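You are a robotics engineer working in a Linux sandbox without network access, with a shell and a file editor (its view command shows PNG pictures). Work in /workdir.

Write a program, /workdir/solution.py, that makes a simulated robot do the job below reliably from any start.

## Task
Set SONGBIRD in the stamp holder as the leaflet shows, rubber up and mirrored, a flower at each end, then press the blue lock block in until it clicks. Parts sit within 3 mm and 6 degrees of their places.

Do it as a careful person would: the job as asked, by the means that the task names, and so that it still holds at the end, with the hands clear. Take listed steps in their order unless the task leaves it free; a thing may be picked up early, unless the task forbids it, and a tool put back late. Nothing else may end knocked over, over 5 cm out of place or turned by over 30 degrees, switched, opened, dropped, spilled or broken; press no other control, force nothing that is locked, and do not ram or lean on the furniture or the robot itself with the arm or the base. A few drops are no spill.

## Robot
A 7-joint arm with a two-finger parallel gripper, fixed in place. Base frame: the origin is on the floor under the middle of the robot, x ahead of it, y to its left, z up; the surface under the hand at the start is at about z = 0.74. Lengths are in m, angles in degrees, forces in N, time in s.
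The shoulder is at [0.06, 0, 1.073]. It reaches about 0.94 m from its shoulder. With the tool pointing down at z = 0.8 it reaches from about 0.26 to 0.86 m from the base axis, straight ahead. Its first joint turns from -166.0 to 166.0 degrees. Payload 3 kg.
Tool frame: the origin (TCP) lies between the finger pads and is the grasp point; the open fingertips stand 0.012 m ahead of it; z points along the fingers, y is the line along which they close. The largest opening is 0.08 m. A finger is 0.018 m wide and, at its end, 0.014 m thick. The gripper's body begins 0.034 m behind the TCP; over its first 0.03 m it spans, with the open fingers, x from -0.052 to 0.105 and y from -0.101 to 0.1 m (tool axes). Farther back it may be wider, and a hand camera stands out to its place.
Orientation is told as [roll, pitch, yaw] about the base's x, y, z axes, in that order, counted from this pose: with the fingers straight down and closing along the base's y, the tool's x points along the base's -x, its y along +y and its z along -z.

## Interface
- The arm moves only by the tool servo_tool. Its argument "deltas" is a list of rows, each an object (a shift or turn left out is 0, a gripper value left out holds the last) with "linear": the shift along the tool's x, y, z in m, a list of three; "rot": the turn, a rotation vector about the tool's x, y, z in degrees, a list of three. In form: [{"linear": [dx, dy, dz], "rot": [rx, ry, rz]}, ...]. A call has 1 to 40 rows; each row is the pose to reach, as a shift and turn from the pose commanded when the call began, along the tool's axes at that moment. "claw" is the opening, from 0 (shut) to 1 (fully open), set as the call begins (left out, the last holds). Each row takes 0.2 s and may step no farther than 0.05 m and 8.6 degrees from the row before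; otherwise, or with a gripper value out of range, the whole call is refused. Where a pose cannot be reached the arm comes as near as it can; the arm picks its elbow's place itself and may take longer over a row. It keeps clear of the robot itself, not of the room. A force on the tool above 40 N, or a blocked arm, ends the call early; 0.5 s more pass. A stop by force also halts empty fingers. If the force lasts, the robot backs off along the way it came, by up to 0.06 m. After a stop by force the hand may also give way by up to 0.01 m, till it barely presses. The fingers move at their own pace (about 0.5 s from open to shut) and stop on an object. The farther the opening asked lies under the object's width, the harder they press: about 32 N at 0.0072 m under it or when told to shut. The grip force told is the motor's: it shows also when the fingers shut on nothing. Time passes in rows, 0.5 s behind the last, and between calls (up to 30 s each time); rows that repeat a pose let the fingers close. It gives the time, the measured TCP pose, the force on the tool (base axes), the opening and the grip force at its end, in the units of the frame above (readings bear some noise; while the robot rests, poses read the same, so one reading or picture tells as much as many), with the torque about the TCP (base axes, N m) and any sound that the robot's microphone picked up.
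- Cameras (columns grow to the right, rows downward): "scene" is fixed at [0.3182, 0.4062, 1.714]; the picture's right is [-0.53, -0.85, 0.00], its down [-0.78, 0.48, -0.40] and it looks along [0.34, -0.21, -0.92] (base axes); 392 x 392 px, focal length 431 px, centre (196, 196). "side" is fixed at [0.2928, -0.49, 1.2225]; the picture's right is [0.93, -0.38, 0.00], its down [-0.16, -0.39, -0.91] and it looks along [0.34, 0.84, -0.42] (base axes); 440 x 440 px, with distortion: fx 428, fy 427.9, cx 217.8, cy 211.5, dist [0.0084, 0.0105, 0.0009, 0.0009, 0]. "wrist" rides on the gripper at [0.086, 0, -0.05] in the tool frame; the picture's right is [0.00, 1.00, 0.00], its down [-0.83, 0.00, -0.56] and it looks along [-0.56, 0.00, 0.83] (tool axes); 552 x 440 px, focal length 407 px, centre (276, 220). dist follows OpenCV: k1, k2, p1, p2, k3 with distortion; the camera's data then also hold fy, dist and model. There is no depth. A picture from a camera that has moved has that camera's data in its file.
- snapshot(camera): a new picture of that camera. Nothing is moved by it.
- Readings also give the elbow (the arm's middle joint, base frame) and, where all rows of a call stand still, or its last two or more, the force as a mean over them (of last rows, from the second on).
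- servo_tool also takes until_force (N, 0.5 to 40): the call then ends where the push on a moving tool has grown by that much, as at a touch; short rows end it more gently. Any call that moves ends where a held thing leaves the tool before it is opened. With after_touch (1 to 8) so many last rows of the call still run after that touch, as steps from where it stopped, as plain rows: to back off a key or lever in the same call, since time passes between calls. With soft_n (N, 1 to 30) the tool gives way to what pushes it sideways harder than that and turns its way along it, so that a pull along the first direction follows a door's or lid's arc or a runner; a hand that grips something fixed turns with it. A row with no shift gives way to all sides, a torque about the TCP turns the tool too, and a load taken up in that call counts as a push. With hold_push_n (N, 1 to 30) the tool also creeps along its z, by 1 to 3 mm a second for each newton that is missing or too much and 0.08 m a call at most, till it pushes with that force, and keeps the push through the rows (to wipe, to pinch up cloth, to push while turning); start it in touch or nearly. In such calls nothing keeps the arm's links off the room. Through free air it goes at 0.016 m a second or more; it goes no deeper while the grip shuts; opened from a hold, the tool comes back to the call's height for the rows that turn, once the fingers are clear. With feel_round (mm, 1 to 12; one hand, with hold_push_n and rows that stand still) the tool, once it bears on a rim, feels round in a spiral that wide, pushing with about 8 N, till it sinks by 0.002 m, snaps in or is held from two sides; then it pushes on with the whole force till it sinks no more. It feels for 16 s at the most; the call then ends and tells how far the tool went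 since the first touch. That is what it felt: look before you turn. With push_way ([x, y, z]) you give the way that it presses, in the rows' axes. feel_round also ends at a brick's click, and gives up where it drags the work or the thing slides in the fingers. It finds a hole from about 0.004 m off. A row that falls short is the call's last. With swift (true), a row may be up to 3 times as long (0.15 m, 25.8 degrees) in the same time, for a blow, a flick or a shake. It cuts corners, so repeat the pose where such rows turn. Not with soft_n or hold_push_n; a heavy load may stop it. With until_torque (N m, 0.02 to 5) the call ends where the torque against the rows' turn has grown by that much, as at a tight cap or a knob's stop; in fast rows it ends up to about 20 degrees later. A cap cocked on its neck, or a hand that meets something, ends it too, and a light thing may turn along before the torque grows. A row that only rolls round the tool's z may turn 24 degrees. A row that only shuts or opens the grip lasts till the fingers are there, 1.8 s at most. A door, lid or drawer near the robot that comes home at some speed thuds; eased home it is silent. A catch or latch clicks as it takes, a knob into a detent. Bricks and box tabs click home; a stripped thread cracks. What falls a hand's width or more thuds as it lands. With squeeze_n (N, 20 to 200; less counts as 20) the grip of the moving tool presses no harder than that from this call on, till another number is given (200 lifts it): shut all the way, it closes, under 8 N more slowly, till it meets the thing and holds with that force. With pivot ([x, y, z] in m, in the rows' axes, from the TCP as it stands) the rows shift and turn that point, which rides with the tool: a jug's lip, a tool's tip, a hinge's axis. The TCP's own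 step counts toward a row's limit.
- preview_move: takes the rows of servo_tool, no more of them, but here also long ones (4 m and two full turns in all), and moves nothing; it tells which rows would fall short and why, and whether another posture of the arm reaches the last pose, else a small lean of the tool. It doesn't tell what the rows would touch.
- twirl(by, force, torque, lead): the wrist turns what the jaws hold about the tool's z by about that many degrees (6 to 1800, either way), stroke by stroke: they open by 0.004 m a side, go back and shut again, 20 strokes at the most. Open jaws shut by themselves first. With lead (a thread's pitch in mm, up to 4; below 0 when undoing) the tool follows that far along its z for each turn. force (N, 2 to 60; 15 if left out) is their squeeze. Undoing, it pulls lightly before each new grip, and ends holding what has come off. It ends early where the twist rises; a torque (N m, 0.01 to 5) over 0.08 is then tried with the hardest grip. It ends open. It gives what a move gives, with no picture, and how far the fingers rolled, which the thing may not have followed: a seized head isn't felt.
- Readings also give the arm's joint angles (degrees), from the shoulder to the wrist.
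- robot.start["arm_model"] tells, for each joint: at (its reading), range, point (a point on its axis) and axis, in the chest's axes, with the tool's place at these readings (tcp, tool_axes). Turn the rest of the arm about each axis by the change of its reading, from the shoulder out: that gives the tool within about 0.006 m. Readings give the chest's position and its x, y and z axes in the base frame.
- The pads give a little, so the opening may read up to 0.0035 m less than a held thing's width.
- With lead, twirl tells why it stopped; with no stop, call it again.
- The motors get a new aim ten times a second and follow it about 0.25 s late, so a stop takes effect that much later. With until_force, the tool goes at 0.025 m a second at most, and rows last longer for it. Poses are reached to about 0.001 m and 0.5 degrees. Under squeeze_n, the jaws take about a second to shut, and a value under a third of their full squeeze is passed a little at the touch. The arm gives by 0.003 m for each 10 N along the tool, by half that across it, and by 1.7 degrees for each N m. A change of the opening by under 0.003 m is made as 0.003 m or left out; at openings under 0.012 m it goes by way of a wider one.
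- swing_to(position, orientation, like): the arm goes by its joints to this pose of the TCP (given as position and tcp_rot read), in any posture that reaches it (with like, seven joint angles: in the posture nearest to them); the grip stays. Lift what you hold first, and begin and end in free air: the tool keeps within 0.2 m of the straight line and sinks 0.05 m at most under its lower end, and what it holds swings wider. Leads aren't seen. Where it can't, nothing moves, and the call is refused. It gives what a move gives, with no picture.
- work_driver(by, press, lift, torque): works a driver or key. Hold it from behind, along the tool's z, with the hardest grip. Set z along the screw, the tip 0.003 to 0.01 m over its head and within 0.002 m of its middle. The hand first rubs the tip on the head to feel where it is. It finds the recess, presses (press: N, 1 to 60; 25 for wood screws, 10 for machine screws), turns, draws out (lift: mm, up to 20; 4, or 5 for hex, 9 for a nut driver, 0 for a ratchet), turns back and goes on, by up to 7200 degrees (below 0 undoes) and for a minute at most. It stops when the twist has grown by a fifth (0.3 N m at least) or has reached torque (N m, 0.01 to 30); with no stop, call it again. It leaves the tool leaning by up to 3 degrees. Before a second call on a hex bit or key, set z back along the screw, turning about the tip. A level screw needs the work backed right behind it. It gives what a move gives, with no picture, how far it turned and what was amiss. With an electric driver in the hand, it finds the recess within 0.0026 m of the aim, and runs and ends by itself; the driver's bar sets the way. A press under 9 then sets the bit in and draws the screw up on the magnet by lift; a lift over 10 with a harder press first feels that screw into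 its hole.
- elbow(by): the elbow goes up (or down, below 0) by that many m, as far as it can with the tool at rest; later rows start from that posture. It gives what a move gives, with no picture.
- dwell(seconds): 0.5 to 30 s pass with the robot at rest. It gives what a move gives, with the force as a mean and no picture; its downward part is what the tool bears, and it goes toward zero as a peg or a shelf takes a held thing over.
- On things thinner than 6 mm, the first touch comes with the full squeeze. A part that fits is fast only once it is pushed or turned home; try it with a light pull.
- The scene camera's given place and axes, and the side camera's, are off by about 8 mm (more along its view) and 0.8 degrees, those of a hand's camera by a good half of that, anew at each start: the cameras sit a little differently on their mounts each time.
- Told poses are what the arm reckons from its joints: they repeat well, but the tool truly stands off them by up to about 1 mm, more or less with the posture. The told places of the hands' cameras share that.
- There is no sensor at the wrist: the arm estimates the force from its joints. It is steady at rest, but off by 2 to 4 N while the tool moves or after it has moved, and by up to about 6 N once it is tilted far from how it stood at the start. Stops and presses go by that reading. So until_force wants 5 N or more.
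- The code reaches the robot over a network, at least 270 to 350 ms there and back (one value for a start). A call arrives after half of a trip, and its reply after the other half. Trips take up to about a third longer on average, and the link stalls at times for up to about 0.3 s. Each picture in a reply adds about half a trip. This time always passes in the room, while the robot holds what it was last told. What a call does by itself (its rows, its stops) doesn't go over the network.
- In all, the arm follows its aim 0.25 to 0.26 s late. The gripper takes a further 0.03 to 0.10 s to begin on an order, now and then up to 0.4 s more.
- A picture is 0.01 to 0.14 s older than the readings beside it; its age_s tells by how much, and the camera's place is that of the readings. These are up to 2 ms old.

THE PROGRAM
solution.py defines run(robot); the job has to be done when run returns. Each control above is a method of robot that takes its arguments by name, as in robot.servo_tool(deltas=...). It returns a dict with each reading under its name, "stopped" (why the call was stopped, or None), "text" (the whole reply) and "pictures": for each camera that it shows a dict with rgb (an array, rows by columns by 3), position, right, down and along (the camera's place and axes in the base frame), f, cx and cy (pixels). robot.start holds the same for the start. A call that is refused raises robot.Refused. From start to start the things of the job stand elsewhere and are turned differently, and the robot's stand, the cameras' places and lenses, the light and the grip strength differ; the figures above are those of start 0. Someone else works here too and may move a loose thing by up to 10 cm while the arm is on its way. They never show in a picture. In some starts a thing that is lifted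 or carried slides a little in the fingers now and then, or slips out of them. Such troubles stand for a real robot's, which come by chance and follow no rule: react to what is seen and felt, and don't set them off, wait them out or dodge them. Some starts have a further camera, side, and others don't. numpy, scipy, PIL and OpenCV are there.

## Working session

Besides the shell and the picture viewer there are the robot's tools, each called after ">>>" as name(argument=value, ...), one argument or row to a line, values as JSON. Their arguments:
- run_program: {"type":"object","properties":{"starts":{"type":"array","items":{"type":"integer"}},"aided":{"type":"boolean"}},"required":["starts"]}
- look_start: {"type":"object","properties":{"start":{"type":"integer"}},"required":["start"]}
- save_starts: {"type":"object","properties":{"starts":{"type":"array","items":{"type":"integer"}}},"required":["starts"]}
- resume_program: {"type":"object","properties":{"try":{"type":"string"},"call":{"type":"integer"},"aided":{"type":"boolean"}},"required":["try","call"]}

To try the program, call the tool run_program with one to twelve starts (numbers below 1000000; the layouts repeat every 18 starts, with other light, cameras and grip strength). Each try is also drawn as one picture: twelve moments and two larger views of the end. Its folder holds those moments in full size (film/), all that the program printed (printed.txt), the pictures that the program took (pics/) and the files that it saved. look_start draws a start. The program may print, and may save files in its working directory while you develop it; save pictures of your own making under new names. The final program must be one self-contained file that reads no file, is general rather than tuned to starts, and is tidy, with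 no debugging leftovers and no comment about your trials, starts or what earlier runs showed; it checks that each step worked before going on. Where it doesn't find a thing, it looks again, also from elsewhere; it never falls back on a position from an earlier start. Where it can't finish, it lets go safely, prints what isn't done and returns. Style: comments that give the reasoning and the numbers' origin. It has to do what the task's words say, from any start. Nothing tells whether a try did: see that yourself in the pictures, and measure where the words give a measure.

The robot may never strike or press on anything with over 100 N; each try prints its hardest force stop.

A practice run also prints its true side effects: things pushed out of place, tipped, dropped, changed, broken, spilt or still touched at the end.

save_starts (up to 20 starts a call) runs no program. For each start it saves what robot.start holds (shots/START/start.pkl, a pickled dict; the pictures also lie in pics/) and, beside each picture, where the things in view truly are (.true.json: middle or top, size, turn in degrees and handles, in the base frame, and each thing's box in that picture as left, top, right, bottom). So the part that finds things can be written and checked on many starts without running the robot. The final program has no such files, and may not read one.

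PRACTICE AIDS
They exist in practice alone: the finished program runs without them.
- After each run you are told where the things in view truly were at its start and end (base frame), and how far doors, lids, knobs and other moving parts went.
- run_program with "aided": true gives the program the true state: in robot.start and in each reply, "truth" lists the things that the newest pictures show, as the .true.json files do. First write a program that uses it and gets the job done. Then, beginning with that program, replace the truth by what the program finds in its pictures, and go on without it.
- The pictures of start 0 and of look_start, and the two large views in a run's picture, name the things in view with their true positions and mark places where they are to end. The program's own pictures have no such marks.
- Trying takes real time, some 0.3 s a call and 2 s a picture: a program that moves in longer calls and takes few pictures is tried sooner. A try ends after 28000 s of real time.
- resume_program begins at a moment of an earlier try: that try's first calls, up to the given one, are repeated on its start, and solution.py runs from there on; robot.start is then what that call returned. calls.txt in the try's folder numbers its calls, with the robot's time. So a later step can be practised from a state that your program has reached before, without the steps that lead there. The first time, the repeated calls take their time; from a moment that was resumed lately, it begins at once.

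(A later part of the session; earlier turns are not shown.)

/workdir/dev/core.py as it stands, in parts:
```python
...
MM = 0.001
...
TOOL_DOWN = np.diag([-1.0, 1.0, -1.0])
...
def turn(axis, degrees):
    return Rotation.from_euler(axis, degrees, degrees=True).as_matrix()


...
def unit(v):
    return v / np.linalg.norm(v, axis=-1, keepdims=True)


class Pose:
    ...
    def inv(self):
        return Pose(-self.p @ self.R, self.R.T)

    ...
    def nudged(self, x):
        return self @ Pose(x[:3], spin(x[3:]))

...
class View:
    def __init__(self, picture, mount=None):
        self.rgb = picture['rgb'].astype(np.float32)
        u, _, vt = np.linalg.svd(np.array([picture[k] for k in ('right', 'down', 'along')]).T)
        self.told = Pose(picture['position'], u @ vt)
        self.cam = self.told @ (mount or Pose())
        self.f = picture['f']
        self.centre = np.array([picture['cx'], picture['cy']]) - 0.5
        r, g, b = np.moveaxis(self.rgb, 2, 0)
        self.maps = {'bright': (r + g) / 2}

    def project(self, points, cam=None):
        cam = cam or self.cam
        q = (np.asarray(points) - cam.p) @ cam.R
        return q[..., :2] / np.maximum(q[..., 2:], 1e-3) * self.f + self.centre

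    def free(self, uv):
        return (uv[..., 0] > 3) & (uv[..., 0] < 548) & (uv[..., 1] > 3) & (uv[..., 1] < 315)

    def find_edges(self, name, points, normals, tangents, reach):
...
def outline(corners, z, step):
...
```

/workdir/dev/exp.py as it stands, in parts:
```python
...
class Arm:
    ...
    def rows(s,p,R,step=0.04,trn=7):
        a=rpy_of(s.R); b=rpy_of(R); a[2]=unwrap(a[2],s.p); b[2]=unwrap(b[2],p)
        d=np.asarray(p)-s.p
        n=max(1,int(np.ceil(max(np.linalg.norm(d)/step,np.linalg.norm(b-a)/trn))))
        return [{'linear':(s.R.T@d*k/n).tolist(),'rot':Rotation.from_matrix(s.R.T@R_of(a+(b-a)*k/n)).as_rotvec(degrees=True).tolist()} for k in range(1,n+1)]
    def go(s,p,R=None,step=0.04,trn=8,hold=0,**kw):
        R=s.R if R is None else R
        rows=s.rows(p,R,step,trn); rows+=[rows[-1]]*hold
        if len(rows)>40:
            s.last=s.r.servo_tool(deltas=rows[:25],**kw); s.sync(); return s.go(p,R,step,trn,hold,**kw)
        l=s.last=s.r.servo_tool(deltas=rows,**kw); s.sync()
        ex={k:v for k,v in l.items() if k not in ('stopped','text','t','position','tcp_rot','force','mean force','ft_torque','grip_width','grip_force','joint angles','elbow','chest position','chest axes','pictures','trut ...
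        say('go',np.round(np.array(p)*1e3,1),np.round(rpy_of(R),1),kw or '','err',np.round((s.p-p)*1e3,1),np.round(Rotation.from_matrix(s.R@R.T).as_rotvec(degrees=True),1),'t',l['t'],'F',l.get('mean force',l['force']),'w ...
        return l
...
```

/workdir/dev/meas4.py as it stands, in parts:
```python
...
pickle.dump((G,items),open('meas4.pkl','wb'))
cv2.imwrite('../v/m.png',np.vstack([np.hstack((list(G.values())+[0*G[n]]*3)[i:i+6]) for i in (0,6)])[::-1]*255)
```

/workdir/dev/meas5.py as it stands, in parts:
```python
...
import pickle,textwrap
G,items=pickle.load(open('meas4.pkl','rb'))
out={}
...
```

```bash
cd /workdir/dev; cat > glyphs.txt <<'EOF'
GLYPHS = {
    'flower': '-42,-62 -27,-63 -13,-56 0,-42 13,-56 27,-63 42,-62 55,-55 62,-42 63,-27 56,-13 42,0 56,13 '
              '63,27 62,42 55,55 42,62 27,63 13,56 0,42 -13,56 -27,63 -42,62 -55,55 -62,42 -63,27 -56,13 '
              '-42,0 -56,-13 -63,-27 -62,-42 -55,-55',
    'A': '-77,-99 -47,-99 -31,-50 31,-50 47,-99 77,-99 19,99 -19,99 / -20,-15 0,48 20,-15',
    'B': '71,-99 71,99 -17,99 -39,92 -55,78 -61,63 -61,36 -53,18 -40,5 -54,-3 -65,-15 -72,-38 -67,-68 '
         '-55,-85 -38,-96 -24,-99 / 39,-68 -15,-68 -30,-63 -38,-49 -37,-30 -28,-17 -7,-12 39,-12 / '
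         '38,19 -8,19 -21,24 -27,36 -26,57 -18,66 -1,69 38,69',
    'D': '72,-99 72,99 6,99 -19,94 -43,81 -58,62 -71,19 -70,-21 -58,-61 -40,-84 -22,-94 -4,-99 / '
         '39,-67 4,-67 -12,-62 -24,-51 -31,-38 -39,-12 -38,18 -28,45 -10,62 0,66 39,66',
    'E': '66,-99 66,99 -61,99 -61,68 31,68 31,18 -55,18 -55,-14 31,-14 31,-67 -66,-67 -66,-99',
    'G': '20,-98 43,-87 64,-64 75,-31 77,-4 75,30 65,62 43,87 12,99 -24,98 -41,92 -61,77 -74,50 -46,40 '
         '-36,55 -14,67 4,68 25,58 39,40 44,3 38,-37 25,-57 8,-66 -23,-65 -47,-54 -47,-24 -10,-24 -10,4 '
         '-77,4 -77,-69 -55,-87 -24,-98',
    'I': '-17,-99 17,-99 17,99 -17,99',
    'N': '-69,-99 -32,-99 39,37 39,-99 69,-99 69,99 32,99 -39,-37 -39,99 -69,99',
    'O': '15,-99 45,-86 63,-66 78,-22 78,22 63,66 45,86 15,99 -15,99 -45,86 -63,66 -78,22 -78,-22 -63,-66 '
         '-45,-86 -15,-99 / 0,-68 -20,-63 -36,-48 -46,-15 -46,15 -36,48 -20,63 0,68 20,63 36,48 46,15 '
         '46,-15 36,-48 20,-63',
    'R': '-73,-99 -38,-99 0,-23 41,-23 41,-99 73,-99 73,99 -26,98 -43,90 -58,76 -66,56 -64,20 -54,0 '
         '-33,-17 / 40,10 -11,10 -23,13 -31,22 -33,48 -22,64 -7,68 40,68',
    'S': '41,-92 55,-81 68,-49 39,-43 34,-54 21,-66 7,-70 -15,-69 -31,-60 -36,-50 -35,-36 -23,-22 33,-4 '
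         '54,14 60,27 61,58 53,77 37,91 13,98 -30,95 -50,84 -63,53 -34,47 -27,60 -7,71 9,71 25,62 29,44 '
         '17,26 -32,11 -57,-5 -67,-24 -67,-60 -58,-79 -41,-93 -22,-98 22,-99',
    'T': '-17,-99 17,-99 17,67 71,67 71,99 -71,99 -71,67 -17,67',
}
WIDTHS = {'flower': 15.4, 'A': 18.4, 'B': 17.1, 'D': 17.2, 'E': 16.0, 'G': 18.3, 'I': 11.0, 'N': 16.7,
          'O': 18.7, 'R': 17.7, 'S': 16.6, 'T': 17.0, 'lock': 22.0}
EOF
cat > meas6.py <<'EOF'
from core import *
import pickle
from scipy.optimize import least_squares
exec(open('glyphs.txt').read())
np.set_printoptions(precision=2,suppress=True,linewidth=170)
G,items=pickle.load(open('meas4.pkl','rb'))
def loops(k): return [np.array([p.split(',') for p in l.split()],float)*1e-4 for l in GLYPHS[k].split('/')]
def edges(k,C,hw,ht,rad,dw=0):
    h=np.array([WIDTHS[k]*MM/2+dw,.013,hw/2]); c=np.array([0,0,hw/2]); P=[];N=[];T=[]
    for a in range(3):
        b,d=(a+1)%3,(a+2)%3
        for sb in(-1,1):
            for sd in(-1,1):
                e=np.zeros(3); e[b]=sb*(h[b]-rad); e[d]=sd*(h[d]-rad); t=np.eye(3)[a]
                w=C-c-e
                if (w[b]*sb>0)==(w[d]*sd>0): continue
                n=unit(np.cross(t,w)); n*=np.sign(n@e)
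                for u in np.linspace(-.7,.7,6): P.append(c+e+rad*n+t*u*h[a]); N.append(n); T.append(t)
    A=(np.array(P),np.array(N),np.array(T))
    if k=='lock': return A,None
    P,N,T=[np.concatenate(x) for x in zip(*[outline(l,ht,1.5*MM) for l in loops(k)])]
    P[np.sum((C-P)*N,1)>0,2]=hw
    return A,(P,N,T)
groups={}
for it in items: groups.setdefault((it['st'],it['name'],tuple(it['pose'].p.round(3))),[]).append(it)
sel=[g for g in groups.values() if min(i['el'] for i in g)<62 and max(i['el'] for i in g)>70 and 'blue' not in g[0]['name']]
print(len(sel))
R=[]
for g in sel:
    n=g[0]['name']; k=n.split()[1].upper() if 'letter' in n else 'flower'
    vs=[View(i['pic'],i['M']) for i in g]
    for v in vs: v.maps['r']=v.rgb[...,0]; v.maps['g']=-v.rgb[...,1]
    x=np.array([0,0,0,0,.024,.026,.001]); P0=g[0]['pose']
    def pts(x,v):
        po=P0.nudged([*x[:3],0,0,x[3]]); return [(po(P),N@po.R.T,T@po.R.T) for P,N,T in edges(k,P0.inv()(v.cam.p),*x[4:])]
    for reach in (4,2,2):
        M=[[v.find_edges(m,*e,reach) for m,e in zip('rg',pts(x,v))] for v in vs]
        def res(x): return np.concatenate([np.sum((v.project(e[0])-q)*nn,1)[s>5] for v,Mv in zip(vs,M) for e,(q,nn,s) in zip(pts(x,v),Mv)])
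        try: x=least_squares(res,x,x_scale=1e-3,loss='cauchy',f_scale=.3,max_nfev=10).x
        except Exception as e: break
    else: print(g[0]['st'],k,len(g),x*1e3,np.median(abs(res(x))).round(2)); R.append(x)
print(np.median(R,0)*1e3)
EOF
python3 meas6.py
```

```text
9
10 O 2 [-0.41  1.18  0.71 -6.29 24.67 26.31  1.03] 0.23
16 B 3 [-0.11  0.33  0.86  1.84 23.66 25.5   0.49] 0.19
16 flower 2 [-0.03  0.44  1.78  3.41 23.81 25.56  0.72] 0.14
16 S 3 [ 0.56  0.25  1.43 -3.89 23.47 25.49  0.42] 0.26
9 E 3 [ 1.43 -0.    0.13  1.82 23.91 25.47  0.67] 0.19
9 B 2 [ 1.28  0.71 -0.42  4.18 24.   25.94  0.56] 0.23
9 flower 2 [ 0.34 -1.21 -1.17 -5.71 23.95 26.02  0.42] 0.11
17 E 2 [ 0.06 -0.15  0.72  5.65 23.84 25.34  0.08] 0.41
[ 0.2   0.29  0.71  1.83 23.88 25.53  0.53]
```

```bash
cd /workdir/dev; cat > meas7.py <<'EOF'
from core import *
import pickle,itertools
np.set_printoptions(precision=1,suppress=True,linewidth=170)
def box(v,im,po,lo,hi,col,s):
    c=np.array(list(itertools.product(*zip(lo,hi)))); uv=(v.project(po(c))+.5)*s
    for i in range(8):
        for j in range(i):
            if bin(i^j).count('1')==1: cv2.line(im,tuple(uv[i].astype(int)),tuple(uv[j].astype(int)),col,1)
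ims=[]
for st in (3,4,2):
    d=pickle.load(open(f'../shots/{st}/start.pkl','rb')); v=View(d['pictures']['side']); s=3
    im=cv2.resize(d['pictures']['side']['rgb'][...,::-1],None,fx=s,fy=s,interpolation=cv2.INTER_CUBIC)
    T=Pose(d['position'],turn('xyz',d['tcp_rot'])@TOOL_DOWN)
    box(v,im,T,(-.032,-.102,-.11),(.032,.102,-.034),(0,0,255),s); box(v,im,T,(-.053,-.022,-.09),(.112,.022,-.034),(255,0,0),s)
    c=((v.project(T([0.02,0,-.05]))+.5)*s).astype(int); im=cv2.copyMakeBorder(im,250,250,250,250,0)
    ims.append(im[c[1]+50:c[1]+420,c[0]:c[0]+480])
top=np.hstack(ims)
# lock seen obliquely
G,items=pickle.load(open('meas4.pkl','rb')); row=[]
for it in sorted([i for i in items if 'blue' in i['name']],key=lambda i:i['el'])[:3]:
    v=View(it['pic'],it['M']); s=4; im=cv2.resize(it['pic']['rgb'][...,::-1],None,fx=s,fy=s,interpolation=cv2.INTER_CUBIC)
    box(v,im,it['pose'],(-.011,-.013,0),(.011,.013,.024),(0,0,255),s)
    c=((v.project(it['pose']([0,0,.012]))+.5)*s).astype(int); im=cv2.copyMakeBorder(im,250,250,250,250,0); row.append(im[c[1]+50:c[1]+450,c[0]+10:c[0]+490])
# top-down mosaic at rail height for start 9
L=pickle.load(open('../runs/005_start9/log.pkl','rb')); M=Pose(*L[-1]['mount'])
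ys=np.arange(.57,-.33,-.000625)[:1440]; xs=np.arange(.90,.68,-.000625); P=np.stack([*np.meshgrid(xs,ys,indexing='ij'),np.full((len(xs),len(ys)),.755)],-1)
acc=[]
for l in L:
    if l['name'] in('scene',): continue
    if l['name']=='over': break
    v=View(l['pic'],M); uv=v.project(P).astype(np.float32); im=cv2.remap(v.rgb,uv[...,0],uv[...,1],cv2.INTER_LINEAR); im[~v.free(uv)]=np.nan; acc.append(im)
mos=np.nan_to_num(np.nanmedian(acc,0))[...,::-1].astype(np.uint8).copy()
for k in range(0,1440,80): cv2.putText(mos,f'{ys[k]-.12:.2f}',(k,12),0,.4,(0,0,255)); cv2.line(mos,(k,0),(k,20),(0,0,255))
for k in range(0,352,32): cv2.putText(mos,f'{xs[k]-.673:.3f}',(12,k+4),0,.4,(0,0,255)); cv2.line(mos,(0,k),(10,k),(0,0,255))
cv2.imwrite('../v/m.png',np.vstack([top,np.hstack(row),mos]))
EOF
python3 meas7.py 2>/dev/null
```

```text
(no output)
```

View /workdir/v/m.png

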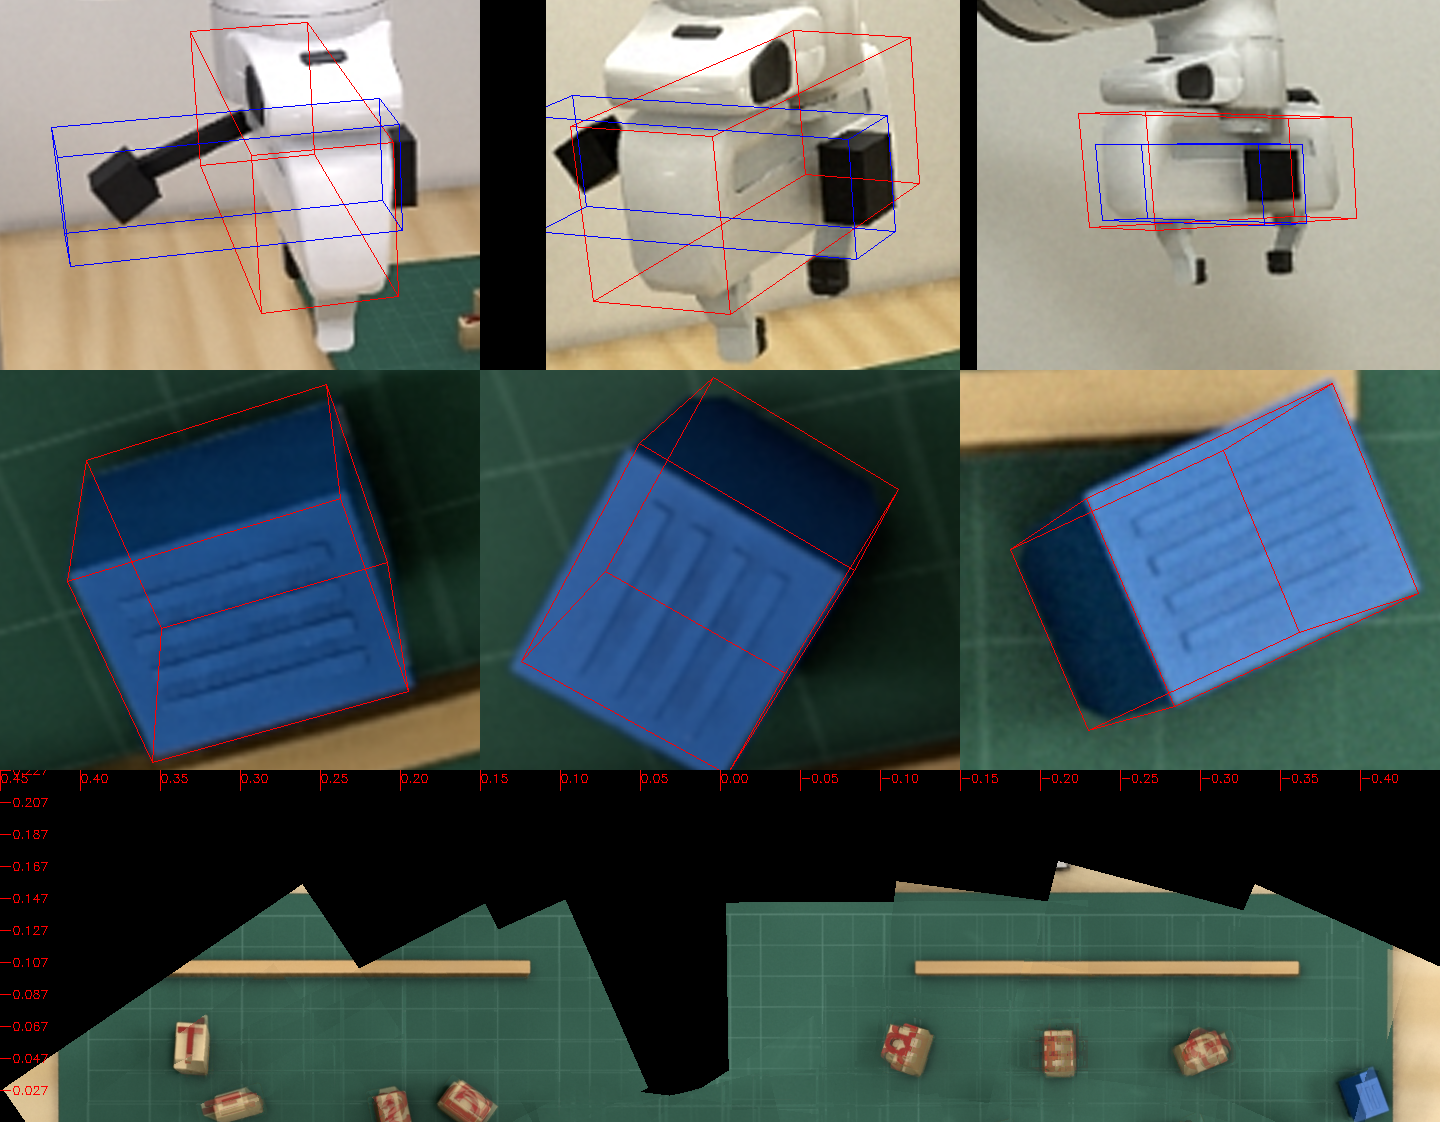

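```bash
cd /workdir/dev; cat > p1.py <<'EOF'
"""Sets SONGBIRD in the stamp holder, a flower at each end, and presses the lock block home.

The scene camera only tells where the mat lies. All else is measured with the wrist camera, by
fitting the edges of each thing's shape to its pictures. The trough leaves 0.45 mm a side, so the
camera's true seat on the hand is worked out first, and each part is measured in the fingers, in
the same picture as the trough, before it is lowered.

Lengths are in m and angles in degrees unless a name or a factor MM says otherwise.
"""
import itertools

import cv2
import numpy as np
from scipy.ndimage import gaussian_filter1d, map_coordinates
from scipy.spatial.transform import Rotation

MM = 0.001
DEG = np.pi / 180
UP = np.array([0.0, 0.0, 1.0])


class Trouble(Exception):
    """A step did not work out: look again and try anew."""


# ------------------------------------------------------------------------------------ geometry

def turn(axes, degrees):
    return Rotation.from_euler(axes, degrees, degrees=True).as_matrix()


def spin(vector):
    """The rotation matrix of a rotation vector (radians)."""
    return cv2.Rodrigues(np.array(vector, float))[0]


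def spin_of(R):
    return Rotation.from_matrix(R).as_rotvec()


def wrap(degrees):
    return (degrees + 180) % 360 - 180


def norm(v):
    return np.linalg.norm(v, axis=-1)


def unit(v):
    return v / np.maximum(norm(v), 1e-12)[..., None]


def grid(*axes):
    """All combinations of the values given for each axis, as rows."""
    return np.array(list(itertools.product(*axes)), float)


class Pose:
    """A frame: its origin p and its axes, the columns of R. Calling it maps points out of it."""

    def __init__(self, p=(0, 0, 0), R=np.eye(3)):
        self.p, self.R = np.array(p, float), np.array(R, float)

    def __call__(self, points):
        return np.asarray(points) @ self.R.T + self.p

    def __matmul__(self, other):
        return Pose(self(other.p), self.R @ other.R)

    def inv(self):
        return Pose(-self.p @ self.R, self.R.T)

    def shifted(self, by):
        return Pose(self.p + by, self.R)

    def at_height(self, z):
        return Pose([self.p[0], self.p[1], z], self.R)

    def nudged(self, step, axes):
        """Shifted by step[:3] and turned in place by step[3:] (radians), both in the given axes."""
        return Pose(self.p + axes @ step[:3], spin(axes @ step[3:]) @ self.R)

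    def step_to(self, other, axes):
        """The step that nudges this pose into the other."""
        return np.r_[(other.p - self.p) @ axes, spin_of(other.R @ self.R.T) @ axes]

    def near(self, other, length, degrees):
        step = self.step_to(other, np.eye(3))
        return norm(step[:3]) < length and norm(step[3:]) < degrees * DEG

    @property
    def yaw(self):
        return np.arctan2(self.R[1, 0], self.R[0, 0]) / DEG

    @property
    def tilt(self):
        return np.arccos(np.clip(self.R[2, 2], -1, 1)) / DEG


class Box:
    """A block of space between two corners in a frame."""

    def __init__(self, frame, low, high):
        self.pose = frame @ Pose((np.array(low) + high) / 2)
        self.half = (np.array(high) - low) / 2

    def corners(self):
        return self.pose(grid((-1, 1), (-1, 1), (-1, 1)) * self.half)

    def distance(self, points):
        """How far the points lie outside; below 0 inside."""
        out = abs((points - self.pose.p) @ self.pose.R) - self.half
        return norm(np.maximum(out, 0)) + np.minimum(out.max(-1), 0)

    def cuts(self, eye, points, share):
        """Whether the rays from the eye to the points meet the box within that share of their way."""
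        start, way = (eye - self.pose.p) @ self.pose.R, (points - eye) @ self.pose.R
        way = np.where(abs(way) < 1e-9, 1e-9, way)
        a, b = (-self.half - start) / way, (self.half - start) / way
        enter, leave = np.minimum(a, b).max(-1), np.maximum(a, b).min(-1)
        return (enter < leave) & (enter < share) & (leave > 0)


def along_loop(corners, step):
    """Points spread along a closed line of 3-D corners, and the line's direction at each."""
    sides = np.roll(corners, -1, 0) - corners
    counts = np.round(norm(sides) / step).astype(int)
    side = np.repeat(np.arange(len(corners)), counts)
    share = np.concatenate([(np.arange(n) + 0.5) / n for n in counts if n])
    return corners[side] + sides[side] * share[:, None], unit(sides[side])


def rectangle(half_x, half_y, z=0.0):
    return np.array([[-half_x, -half_y, z], [half_x, -half_y, z], [half_x, half_y, z], [-half_x, half_y, z]])


# ------------------------------------------------------------------------------------ the things
# All sizes were measured in calibrated close-ups of the kit.

# The leaflet's order of setting, from the plain end of the trough to the end marked LOCK. The
# rubber is mirrored, so the word runs backwards; the letters' feet point to the label's side.
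ROW = ['flower', *reversed('SONGBIRD'), 'flower', 'lock']

# A block's frame: the middle of its body, x along the word, y to the letter's head, z to the rubber.
WIDTHS = {'flower': 15.4, 'A': 18.4, 'B': 17.1, 'D': 17.2, 'E': 16.0, 'G': 18.3, 'I': 11.0, 'N': 16.7,
          'O': 18.7, 'R': 17.7, 'S': 16.6, 'T': 17.0, 'lock': 22.0}            # mm; A, E, T are spares
HALF_LENGTH, HALF_HEIGHT, RUBBER_TOP = 13 * MM, 12 * MM, 13.7 * MM
# These look (nearly) alike when turned half round. The small letter printed on the foot's face tells.
TWO_WAY = ('I', 'N', 'O', 'S')

# The rubber's outlines from above, in 0.1 mm: counter-clockwise, then any holes, clockwise.
EOF
python3 - <<'EOF'
t=open('/workdir/dev/glyphs.txt').read()
open('/workdir/dev/p1.py','a').write(t[:t.index('WIDTHS')])
EOF
cat >> p1.py <<'EOF'

# The holder's frame: the middle of the brass rim's top, x to the LOCK end, the label on the -y side.
RIM_HALF = (100.35 * MM, 19.6 * MM)
TROUGH_END, TROUGH_DEPTH, PIN_X = 94.55 * MM, 10 * MM, 82.85 * MM
BASE_LOW, BASE_HIGH = np.array([-112, -34, -28]) * MM, np.array([112, 34, -12]) * MM
LABEL = grid(np.linspace(74, 91, 9), np.linspace(-31, -23, 5), [-12]) * MM
PLAY = 0.2 * MM     # a block's share of the 3 mm by which the trough is longer than the row

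# The mat's frame: the middle of its top, x away from the robot.
MAT_HALF, MAT_THICKNESS, TABLE_Z = (0.155, 0.42), 9 * MM, 0.74
RAILS = [((0.101, y, 0), (0.109, y + 0.24, 0.006)) for y in (-0.36, 0.12)]
# The leaflet stands 18 mm or more behind the mat and leans back by 27 degrees. A plane just in
# front of it, along the whole mat, is kept clear; that keeps the hand off the wall as well.
LEAFLET_FOOT, LEAFLET_LEAN = np.array([0.170, 0, -MAT_THICKNESS]), 25


def place_in_row(index):
    """Where the part with that index belongs, in the holder's frame."""
    x = -TROUGH_END + (sum(WIDTHS[kind] for kind in ROW[:index]) + WIDTHS[ROW[index]] / 2) * MM
    return Pose([PIN_X if ROW[index] == 'lock' else x + (index + 1) * PLAY, 0, HALF_HEIGHT - TROUGH_DEPTH])


class Shape:
    """A kind of block: the corners of its body and the outline of its rubber."""

    def __init__(self, kind):
        self.half = np.array([WIDTHS[kind] * MM / 2, HALF_LENGTH, HALF_HEIGHT])
        signs = grid((-1, 1), (-1, 1), (-1, 1))
        self.loops = []
        if kind == 'lock':
            # Its foot tapers by 2 mm a side over 4.5 mm, so that it wedges the row together.
            x, y, z = self.half
            self.body = np.r_[rectangle(x, y, z), rectangle(x, y, 4.5 * MM - z), rectangle(x - 2 * MM, y, -z)]
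            self.top = HALF_HEIGHT
            return
        # The wood's edges are rounded; a 0.4 mm bevel gives the same outline.
        self.body = np.concatenate([signs * (self.half - 0.4 * MM * (1 - axis)) for axis in np.eye(3)])
        self.top = RUBBER_TOP
        for loop in GLYPHS[kind].split('/'):
            corners = np.array([corner.split(',') for corner in loop.split()], float) * 0.1 * MM
            self.loops.append(np.c_[corners, np.full(len(corners), RUBBER_TOP)])
        self.glyph, self.glyph_way = map(np.concatenate, zip(*(along_loop(c, 1.5 * MM) for c in self.loops)))

    def box(self, pose):
        return Box(pose, -self.half, [*self.half[:2], self.top])


SHAPES = {kind: Shape(kind) for kind in WIDTHS}


class Block:
    """A block as last seen. sure tells whether it is known which way round it is."""

    def __init__(self, kind, pose, sure=False, seen_from=np.inf):
        self.kind, self.pose, self.seen_from = kind, pose, seen_from
        self.sure = sure or kind not in TWO_WAY
        self.shape = SHAPES[kind]

    @property
    def box(self):
        return self.shape.box(self.pose)

    @property
    def upright(self):
        return self.pose.tilt < 12
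EOF
cat > p2.py <<'EOF'


# ------------------------------------------------------------------------------------ pictures

class View:
    """A picture, its camera's pose (x right, y down, z ahead) and its colours sorted by thing."""

    def __init__(self, picture):
        self.rgb = picture['rgb'].astype(np.float32)
        u, _, vt = np.linalg.svd(np.array([picture[axis] for axis in ('right', 'down', 'along')]).T)
        self.told = self.cam = Pose(picture['position'], u @ vt)
        self.f = picture['f']
        self.centre = np.array([picture['cx'], picture['cy']]) - 0.5    # pixel i spans i to i + 1
        self.open = np.pad(np.ones(np.array(self.rgb.shape[:2]) - 6, np.uint8), 3)
        r, g, b = np.moveaxis(self.rgb, 2, 0)
        # Each map is high on its thing and low around it. They are sums of channels, not ratios,
        # so that blur does not shift their edges.
        self.maps = {'brass': (r + g) / 2, 'wood': r - g, 'rubber': -g, 'lock': b - g}
        # Ratios hold in light and shade. Rubber gives 0.45 here; wood, brass and the base under 0.15.
        r, g, b = np.moveaxis(cv2.GaussianBlur(self.rgb, (0, 0), 0.6), 2, 0)
        self.red = np.clip((np.minimum(r - g, r - 2 * g + b) / (r + g + 20) - 0.1) / 0.2, 0, 1)
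        self.blue = ((b - g) / (b + g + 20) > 0.09) & (b > 1.5 * r)
        self.green = ((g - r) / (g + r + 10) > 0.1) & ~self.blue

    def project(self, points, cam=None):
        cam = cam or self.cam
        q = (np.asarray(points) - cam.p) @ cam.R
        return q[..., :2] / np.maximum(q[..., 2:], MM) * self.f + self.centre

    def on_level(self, pixels, z):
        """Where the pixels' rays meet the level z."""
        flat = (np.asarray(pixels, float) - self.centre) / self.f
        rays = np.concatenate([flat, np.ones_like(flat[..., :1])], -1) @ self.cam.R.T
        return self.cam.p + rays * (z - self.cam.p[2]) / np.minimum(rays[..., 2:], -0.05)

    def sample(self, image, points):
        uv = self.project(points)
        return map_coordinates(np.asarray(image, np.float32), [uv[..., 1], uv[..., 0]], order=1)

    def shows(self, points):
        return self.sample(self.open, points) > 0.99

    def cover(self, points, margin):
        """Marks the hull of the points, grown by so many pixels, as hidden."""
        hull = cv2.convexHull(np.clip(self.project(points), -3000, 3000).astype(np.int32))
        cv2.fillConvexPoly(self.open, hull, 0)
        cv2.polylines(self.open, [hull], True, 0, 2 * margin)

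    def find_edges(self, name, points, outwards, ways, reach):
        """Searches across the given edge points, so many pixels each way, for the steepest fall of
        that map (with no name, for any change of colour). Gives the spots, the normals, the falls."""
        uv = self.project(points)
        way = unit(self.project(points + 0.1 * MM * ways) - uv)
        normal = np.c_[way[:, 1], -way[:, 0]]
        normal *= np.sign(np.sum(normal * (self.project(points + 0.1 * MM * outwards) - uv), 1))[:, None]
        steps = np.arange(-reach - 1.5, reach + 1.6, 0.5)
        spots = (uv[:, None, None] + steps[:, None, None] * normal[:, None, None]
                 + np.array([[-1.0], [0.0], [1.0]]) * way[:, None, None])

        def fall_of(image):
            across = map_coordinates(image, [spots[..., 1], spots[..., 0]], order=1, mode='nearest').mean(2)
            return -2 * gaussian_filter1d(across, 1.3, order=1, axis=1, mode='nearest')

        fall = fall_of(self.maps[name]) if name else np.sqrt(sum(fall_of(self.rgb[..., c]) ** 2 for c in range(3)))
        i, each = fall[:, 3:-3].argmax(1) + 3, np.arange(len(points))
        a, b, c = fall[each, i - 1], fall[each, i], fall[each, i + 1]
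        peak = steps[i] + 0.5 * np.clip(0.5 * (a - c) / np.minimum(a - 2 * b + c, -1e-6), -1, 1)
        return uv + peak[:, None] * normal, normal, b


# An edge set is (map's name, points, outward normals, directions), in the thing's own frame.

def unhidden(edges, view, pose, others, share=0.995):
    """The part of an edge set that is in the picture and not behind one of the other boxes."""
    name, points, outwards, ways = edges
    beside = pose(points + 0.7 * MM * outwards)
    keep = view.shows(beside)
    for box in others:
        keep &= ~box.cuts(view.cam.p, beside, share)
    return name, points[keep], outwards[keep], ways[keep]


def rim_edges(others=()):
    """The brass rim's outer edge: in any light, brass is brighter than the base and its own flank."""
    points, ways = along_loop(rectangle(*RIM_HALF), 2.5 * MM)
    return lambda view, pose: [unhidden(('brass', points, np.cross(ways, UP), ways), view, pose, others)]


def block_edges(kind, others=(), on_mat=True, body=True):
    """A block's outline against what lies behind it, and its rubber's outline against the wood."""
    shape = SHAPES[kind]

    def edges(view, pose):
        eye, sets = pose.inv()(view.cam.p), []
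        if body:
            hull = cv2.convexHull(view.project(pose(shape.body)).astype(np.float32), returnPoints=False)
            points, ways = along_loop(shape.body[hull[:, 0]], 2 * MM)
            outwards = unit(np.cross(ways, points - eye))
            outwards *= np.sign(np.sum(outwards * points, 1))[:, None]
            name = 'lock' if kind == 'lock' else 'wood' if on_mat else None
            sets.append(unhidden((name, points, outwards, ways), view, pose, others, np.inf))
        if shape.loops and unit(eye - RUBBER_TOP * UP)[2] > 0.2:
            # Where the rubber's dark flank faces the camera, its outline is the flank's foot.
            points, outwards = shape.glyph.copy(), np.cross(shape.glyph_way, UP)
            points[np.sum((eye - points) * outwards, 1) > 0, 2] = HALF_HEIGHT
            sets.append(unhidden(('rubber', points, outwards, shape.glyph_way), view, pose, others))
        return sets
    return edges


def fit(pose, edges_of, views, reaches, spread, axes=np.eye(3), mount=None):
    """Moves a pose until the thing's edges lie on those in the views.

    reaches are the search widths (pixels) of the rounds, spread how far off the first guess may be
    (mm and degrees, in the given axes). With a mount, the camera's error is fitted too. Gives the
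    pose, the mount and, for each edge set, the share of its points that lie on an edge.
    """
    guess, free = pose, 6 if mount is None else 12
    # The mount's spread is the robot's stated one: some 5 mm and half a degree.
    stiffness = (np.r_[spread, 5, 5, 5, 0.5, 0.5, 0.5] * np.tile(np.repeat([MM, DEG], 3), 2))[:free] ** -2.0

    def moved(step):
        return pose.nudged(step[:6], axes), mount and mount.nudged(step[6:], np.eye(3))

    def misses(at, seat):
        return [np.sum((view.project(at(points), seat and view.told @ seat) - spots) * normals, 1)
                for view, points, spots, normals, _ in found]

    for reach in reaches:
        found = []
        for view in views:
            view.cam = view.told @ mount if mount else view.cam
            for name, points, outwards, ways in edges_of(view, pose):
                if len(points):
                    found.append((view, points, *view.find_edges(
                        name, pose(points), outwards @ pose.R.T, ways @ pose.R.T, reach)))
        if not found:
            return guess, mount, np.zeros(1)
        strong = np.concatenate([falls > 4 for *_, falls in found])     # grain alone stays under 4
        for _ in range(3):
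            miss = np.concatenate(misses(pose, mount))
            slopes = np.array([np.concatenate(misses(*moved(e))) - miss for e in np.eye(free) * 1e-6]).T / 1e-6
            weights = strong / (1 + (miss / max(reach / 4, 0.6)) ** 2)
            drift = guess.step_to(pose, axes)
            if mount:
                drift = np.r_[drift, Pose().step_to(mount, np.eye(3))]
            pose, mount = moved(-np.linalg.solve(slopes.T @ (slopes * weights[:, None]) + np.diag(stiffness),
                                                 slopes.T @ (weights * miss) + stiffness * drift))
    support = [np.mean((abs(miss) < 1.2) & (falls > 4)) for miss, (*_, falls) in zip(misses(pose, mount), found)]
    return pose, mount, np.array(support)


def overlap(view, image, polygons, around):
    """How well a painted shape matches an image of shares (0 to 1), judged within the hull of some
    points: shared area over joint area. polygons are lists of 3-D loops, each list painted even-odd."""
    around = view.project(around)
    low = np.maximum(around.min(0).astype(int) - 1, 0)
    high = np.minimum(around.max(0).astype(int) + 3, image.shape[::-1])
    if (high - low).min() < 2:
        return 0.0
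    window = np.s_[low[1]:high[1], low[0]:high[0]]
    fine = np.zeros(3 * (high - low)[::-1], np.uint8)
    for loops in polygons:
        cv2.fillPoly(fine, [np.round(((view.project(c) - low) * 3 + 1) * 8).astype(np.int32) for c in loops],
                     255, shift=3)
    painted = cv2.resize(fine, tuple(high - low), interpolation=cv2.INTER_AREA) / 255
    judged = cv2.fillConvexPoly(np.zeros(painted.shape, np.uint8),
                                cv2.convexHull(np.round(around - low).astype(np.int32)), 1) * view.open[window]
    seen = image[window].astype(float)
    return np.sum(np.minimum(painted, seen) * judged) / max(np.sum(np.maximum(painted, seen) * judged), 1)


def glyph_match(view, kind, pose):
    """How well the red in the picture matches that block's rubber, flanks included."""
    shape = SHAPES[kind]
    layers = [[pose(loop - depth * UP) for loop in shape.loops] for depth in (0, 0.8 * MM, 1.5 * MM)]
    return overlap(view, view.red, layers, pose(rectangle(*shape.half[:2] + 0.5 * MM, RUBBER_TOP)))


def body_match(view, mask, kind, pose):
    """How well a mask matches that block's outline."""
    body = pose(SHAPES[kind].body)
    hull = cv2.convexHull(view.project(body).astype(np.float32), returnPoints=False)[:, 0]
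    return overlap(view, mask, [[body[hull]]], pose.p + 1.35 * (body - pose.p))


PATCH = np.stack([*np.meshgrid(*[np.arange(-16, 16.1, 0.8) * MM] * 2), np.zeros((41, 41))], -1)


def glyph_patterns():
    """Each glyph at each 6 degrees, painted on PATCH about its centroid, for a first guess."""
    guesses, patterns = [], []
    for kind in GLYPHS:
        for yaw in range(0, 360, 6):
            R = turn('z', yaw)
            fine = cv2.fillPoly(np.zeros((164, 164), np.uint8), [
                np.round((loop @ R.T)[:, :2] / (0.2 * MM) + 81.5).astype(np.int32) for loop in SHAPES[kind].loops], 255)
            middle = np.argwhere(fine).mean(0)[::-1] - 81.5
            fine = np.roll(fine, -np.round(middle).astype(int), (1, 0))
            pattern = cv2.GaussianBlur(cv2.resize(fine, (41, 41), interpolation=cv2.INTER_AREA) / 255, (0, 0), 0.9)
            patterns.append(unit((pattern - pattern.mean()).ravel()))
            guesses.append((kind, Pose([*(-middle * 0.2 * MM), 0], R)))
    return guesses, np.array(patterns, np.float32)


GLYPH_GUESSES, GLYPH_PATTERNS = glyph_patterns()
STANDING = (5, 5, 1, 0.3, 0.3, 15)      # a block stands flat on a surface whose height is known to 1 mm


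def blobs(view, mask, z, smallest, largest):
    """The patches of a mask that are whole in the picture and of that area (mm^2, across the line
    of sight) if they lie at the level z. Gives each one's mask and its middle on that level."""
    count, labels, stats, middles = cv2.connectedComponentsWithStats(mask.astype(np.uint8))
    cut = np.unique(labels[view.open == 0])
    for label in range(1, count):
        middle = view.on_level(middles[label], z)
        ray = (middle - view.cam.p) @ view.cam.R
        area = stats[label, cv2.CC_STAT_AREA] * (ray[2] / view.f / MM) ** 2 * unit(ray)[2]
        if label not in cut and smallest < area < largest:
            yield labels == label, middle


def read_glyph(view, mask, middle, others):
    """The standing block whose rubber makes that red patch, or None."""
    red = view.red * cv2.dilate(mask.astype(np.uint8), np.ones((3, 3), np.uint8))
    patch = view.sample(red, middle + PATCH)
    if patch.sum() < 20:
        return None
    middle = middle + np.tensordot(patch, PATCH) / patch.sum()
    patch = view.sample(red, middle + PATCH)
    likeness = GLYPH_PATTERNS @ unit((patch - patch.mean()).ravel())
    tried, best, best_score = [], None, 0
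    for i in np.argsort(-likeness)[:60]:
        kind, offset = GLYPH_GUESSES[i]
        if likeness[i] < max(likeness.max() - 0.15, 0.55) or len(tried) == 5:
            break
        period = 180 if kind in ('I', 'N', 'O', 'flower') else 360
        if any(k == kind and abs(wrap((yaw - offset.yaw) * 360 / period)) < 50 for k, yaw in tried):
            continue
        tried.append((kind, offset.yaw))
        guess = offset.shifted(middle - (RUBBER_TOP - 0.8 * MM) * UP)
        scale = view.f * MM / norm(middle - view.cam.p)
        pose, _, support = fit(guess, block_edges(kind, others), [view], (1 + scale, 1.5, 1.5), STANDING)
        match = glyph_match(view, kind, pose)
        # The body's outline has a say too: it alone tells which way a flower's block runs.
        score = match + 0.3 * support.mean()
        if match > 0.65 and support[-1] > 0.55 and score > best_score:
            best, best_score = Block(kind, pose, seen_from=norm(pose.p - view.cam.p)), score
    return best


def read_foot(view, block, others):
    """Looks for the small letter on the block's end faces and turns its pose to suit."""
    for side in (-1, 1):
        face = block.pose(grid(np.arange(-3.6, 3.7, 0.4), [13 * side], np.arange(-5, 8.1, 0.4)) * MM)
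        facing = unit(view.cam.p - face.mean(0)) @ block.pose.R[:, 1] * side
        # The print's strokes are 1 mm wide and blur away under about 0.9 pixels to the mm.
        if facing * view.f * MM / norm(view.cam.p - block.pose.p) < 0.9 or not view.shows(face).all():
            continue
        if any(box.cuts(view.cam.p, face, 1).any() for box in others):
            continue
        shade = view.sample(view.rgb[..., 0], face).reshape(19, -1)
        dip = 1 - np.percentile(shade / np.percentile(shade, 80, axis=0), 4)
        if not 0.15 < dip < 0.3:
            if (dip >= 0.3) == (side > 0):
                block.pose = block.pose @ Pose(R=turn('z', 180))
            block.sure = True
    return block


def read_lock(view, mask, middle, others):
    """The standing lock block that makes that blue patch, or None."""
    guesses = [Pose(middle, turn('z', yaw)) for yaw in range(0, 180, 5)]
    first = max(guesses, key=lambda pose: body_match(view, mask, 'lock', pose))
    best, best_score = None, 0
    for yaw in (0, 90):
        pose, _, support = fit(first @ Pose(R=turn('z', yaw)), block_edges('lock', others), [view],
                               (6, 3, 1.5, 1.5), STANDING)
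        score = body_match(view, mask, 'lock', pose) + 0.3 * support.mean()
        if support.mean() > 0.7 and score > best_score:
            best, best_score = Block('lock', pose, seen_from=norm(pose.p - view.cam.p)), score
    return best


def level_grid(middle, yaw, half, cell):
    """Points on a level square about the middle; the first index runs along the yaw."""
    steps = np.arange(-half, half + cell / 2, cell)
    flat = np.stack([*np.meshgrid(steps, steps, indexing='ij'), np.zeros((len(steps),) * 2)], -1)
    return Pose(middle, turn('z', yaw))(flat)


def find_mat(views, z, cell):
    """The pose of the mat-sized rectangle that holds the most green and the least else."""
    def votes(points):
        seen = sum(view.shows(points) * 1.0 for view in views)
        green = sum(view.sample(view.green * view.open, points) for view in views)
        # Arm and parts hide some green, so its absence counts for less than its presence.
        return np.where(seen > 0, 1.5 * green / np.maximum(seen, 1) - 0.5, 0).astype(np.float32)

    points = level_grid([0.5, 0, z], 0, 1.0, 5 * MM)
    patches = cv2.morphologyEx((votes(points) > 0.25).astype(np.uint8), cv2.MORPH_OPEN, np.ones((5, 5), np.uint8))
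    count, labels, stats, _ = cv2.connectedComponentsWithStats(patches)
    if count < 2 or stats[1:, cv2.CC_STAT_AREA].max() * (5 * MM) ** 2 < 0.05:
        return None
    green = points[labels == 1 + stats[1:, cv2.CC_STAT_AREA].argmax()]
    _, sides, yaw = cv2.minAreaRect((green[:, :2] / MM).astype(np.float32))
    yaw += 90 * (sides[0] > sides[1])
    middle = green.mean(0)
    yaw += 180 * (turn('z', yaw)[:, 0] @ middle < 0)
    size = tuple(2 * int(round(half / cell)) + 1 for half in MAT_HALF[::-1])
    best, best_sum = None, -np.inf
    for way in yaw + np.arange(-1.5, 1.6, 0.5):
        points = level_grid(middle, way, 0.6, cell)
        sums = cv2.boxFilter(votes(points), -1, size, borderType=cv2.BORDER_CONSTANT)
        if sums.max() > best_sum:
            best, best_sum = Pose(points[np.unravel_index(sums.argmax(), sums.shape)], turn('z', way)), sums.max()
    return best


def find_holder(view, z, others=()):
    """The holder's pose from one picture that shows its whole rim, or None: a bright frame of the
    rim's size with dark on all four sides, and the blue label at one corner."""
    cell, guesses = 2 * MM, []
    bright = np.log(view.maps['brass'] + 10)
    middle = view.on_level(view.centre, z)
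    for yaw in range(0, 180, 3):
        points = level_grid(middle, yaw, 0.3, cell)
        top, seen = view.sample(bright, points), view.shows(points)
        steps = []
        for axis, band in ((0, (2, 15)), (1, (90, 2))):
            mean = cv2.blur(top, band[::-1])
            for side in (-1, 1):
                inside, outside = (side * int(round((RIM_HALF[axis] + d) / cell)) for d in (-3 * MM, 4 * MM))
                steps.append(np.where(np.roll(seen, -outside, axis),
                                      np.roll(mean, -inside, axis) - np.roll(mean, -outside, axis), -1))
        score = np.min(steps, 0) + np.mean(steps, 0)
        guesses.append((score.max(), Pose(points[np.unravel_index(score.argmax(), score.shape)], turn('z', yaw))))
    for _, guess in sorted(guesses, key=lambda scored: -scored[0])[:5]:
        pose, _, support = fit(guess, rim_edges(others), [view], (8, 5, 3, 1.5, 1.5), (10, 10, 15, 3, 3, 5))
        ends = [pose, pose @ Pose(R=turn('z', 180))]
        blue = [view.sample(view.blue, end(LABEL)).mean() for end in ends]
        if support.mean() > 0.75 and abs(blue[0] - blue[1]) > 0.12:
            return ends[int(np.argmax(blue))]
    return None
EOF
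cat > t1.py <<'EOF'
exec(open('p1.py').read()+open('p2.py').read())
import pickle,time
np.set_printoptions(precision=1,suppress=True,linewidth=170)
TR=pickle.load(open('truths.pkl','rb'))
for s in range(18):
    d=pickle.load(open(f'../shots/{s}/start.pkl','rb')); v=View(d['pictures']['scene']); t=time.time()
    m=find_mat([v],0.749,5*MM); b=[t for t in TR[s] if 'board' in t['name']]; h=[t for t in TR[s] if 'holder' in t['name']][0]
    t1=time.time(); w=View(d['pictures']['wrist']); H=find_holder(w,0.777); H2=find_holder(v,0.777)
    print(s,m.p*1e3,round(m.yaw,1),b and (b[0]['centre'],b[0]['yaw']+90),[x and ((x.p-h['centre'])*1e3,round(wrap(x.yaw-h['yaw']),1)) for x in (H,H2)],round(t1-t,1),round(time.time()-t1,1))
EOF
python3 t1.py
```

```text
0 [677.2 281.7 749. ] -0.0 ([0.673, 0.27, 0.747], 0.0) [None, None] 0.1 1.7
1 [670.9 152.9 749. ] 0.5 ([0.673, 0.17, 0.747], 0.0) [(array([ 4.7, -1.6,  7.2]), np.float64(-0.5)), None] 0.1 1.7
2 [515.  484.7 749. ] 46.0 ([0.529, 0.482, 0.747], 45.0) [(array([ 0.7,  3. , 10.7]), np.float64(-0.0)), None] 0.1 1.7
3 [728.3 120.  749. ] -0.0 [] [None, (array([ 0.1, -1.7, 22.5]), np.float64(0.2))] 0.1 1.7
4 [607.4 427.5 749. ] 44.1 [] [None, None] 0.1 1.6
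5 [512.2 490.3 749. ] 45.0 [] [None, None] 0.1 1.6
6 [652.  224.4 749. ] 1.4 ([0.666, 0.22, 0.747], 1.0) [(array([-2. , -0.9, 13.9]), np.float64(-0.1)), (array([-16.7,   1.7,  19.2]), np.float64(0.6))] 0.1 1.6
7 [660.2 189.9 749. ] 0.5 ([0.673, 0.22, 0.747], 0.0) [None, None] 0.1 1.7
8 [681.1 243.7 749. ] 0.1 [] [(array([-3. , -2.3, 11.4]), np.float64(-0.5)), (array([ 4.8, 21.5, 21. ]), np.float64(-0.4))] 0.1 1.4
9 [678.3 109.6 749. ] 0.0 [] [(array([ 3.1,  1. , 21.6]), np.float64(-0.2)), (array([-1.8, -7.5, 39.1]), np.float64(-0.1))] 0.1 1.5
10 [656.5 112.4 749. ] -1.0 [] [(array([-0.3,  1. , 11.8]), np.float64(0.1)), None] 0.1 1.6
11 [669.4 280.6 749. ] -0.8 ([0.673, 0.27, 0.747], 0.0) [(array([ 3.9, -4.2,  5.3]), np.float64(0.1)), None] 0.1 1.7
12 [642.3 182.2 749. ] -0.0 ([0.665, 0.175, 0.747], 1.0) [(array([ 0.1, -0.1, 13.9]), np.float64(-0.1)), None] 0.1 1.7
13 [541.6 507.2 749. ] 45.3 ([0.532, 0.49, 0.747], 45.0) [(array([-9. ,  1.1, 16.5]), np.float64(0.4)), None] 0.1 1.6
14 [675.8 190.8 749. ] -1.6 [] [(array([-1.5,  4.9, 14.3]), np.float64(0.6)), (array([13.7, 14.3, 11.4]), np.float64(-0.2))] 0.1 1.6
15 [730.8  92.5 749. ] -1.1 [] [None, None] 0.1 1.6
16 [645.7 231.3 749. ] -3.9 [] [None, None] 0.1 1.7
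17 [694.3 121.4 749. ] -0.4 [] [None, (array([15.4,  3.2, 29.8]), np.float64(-0.0))] 0.1 1.6
```

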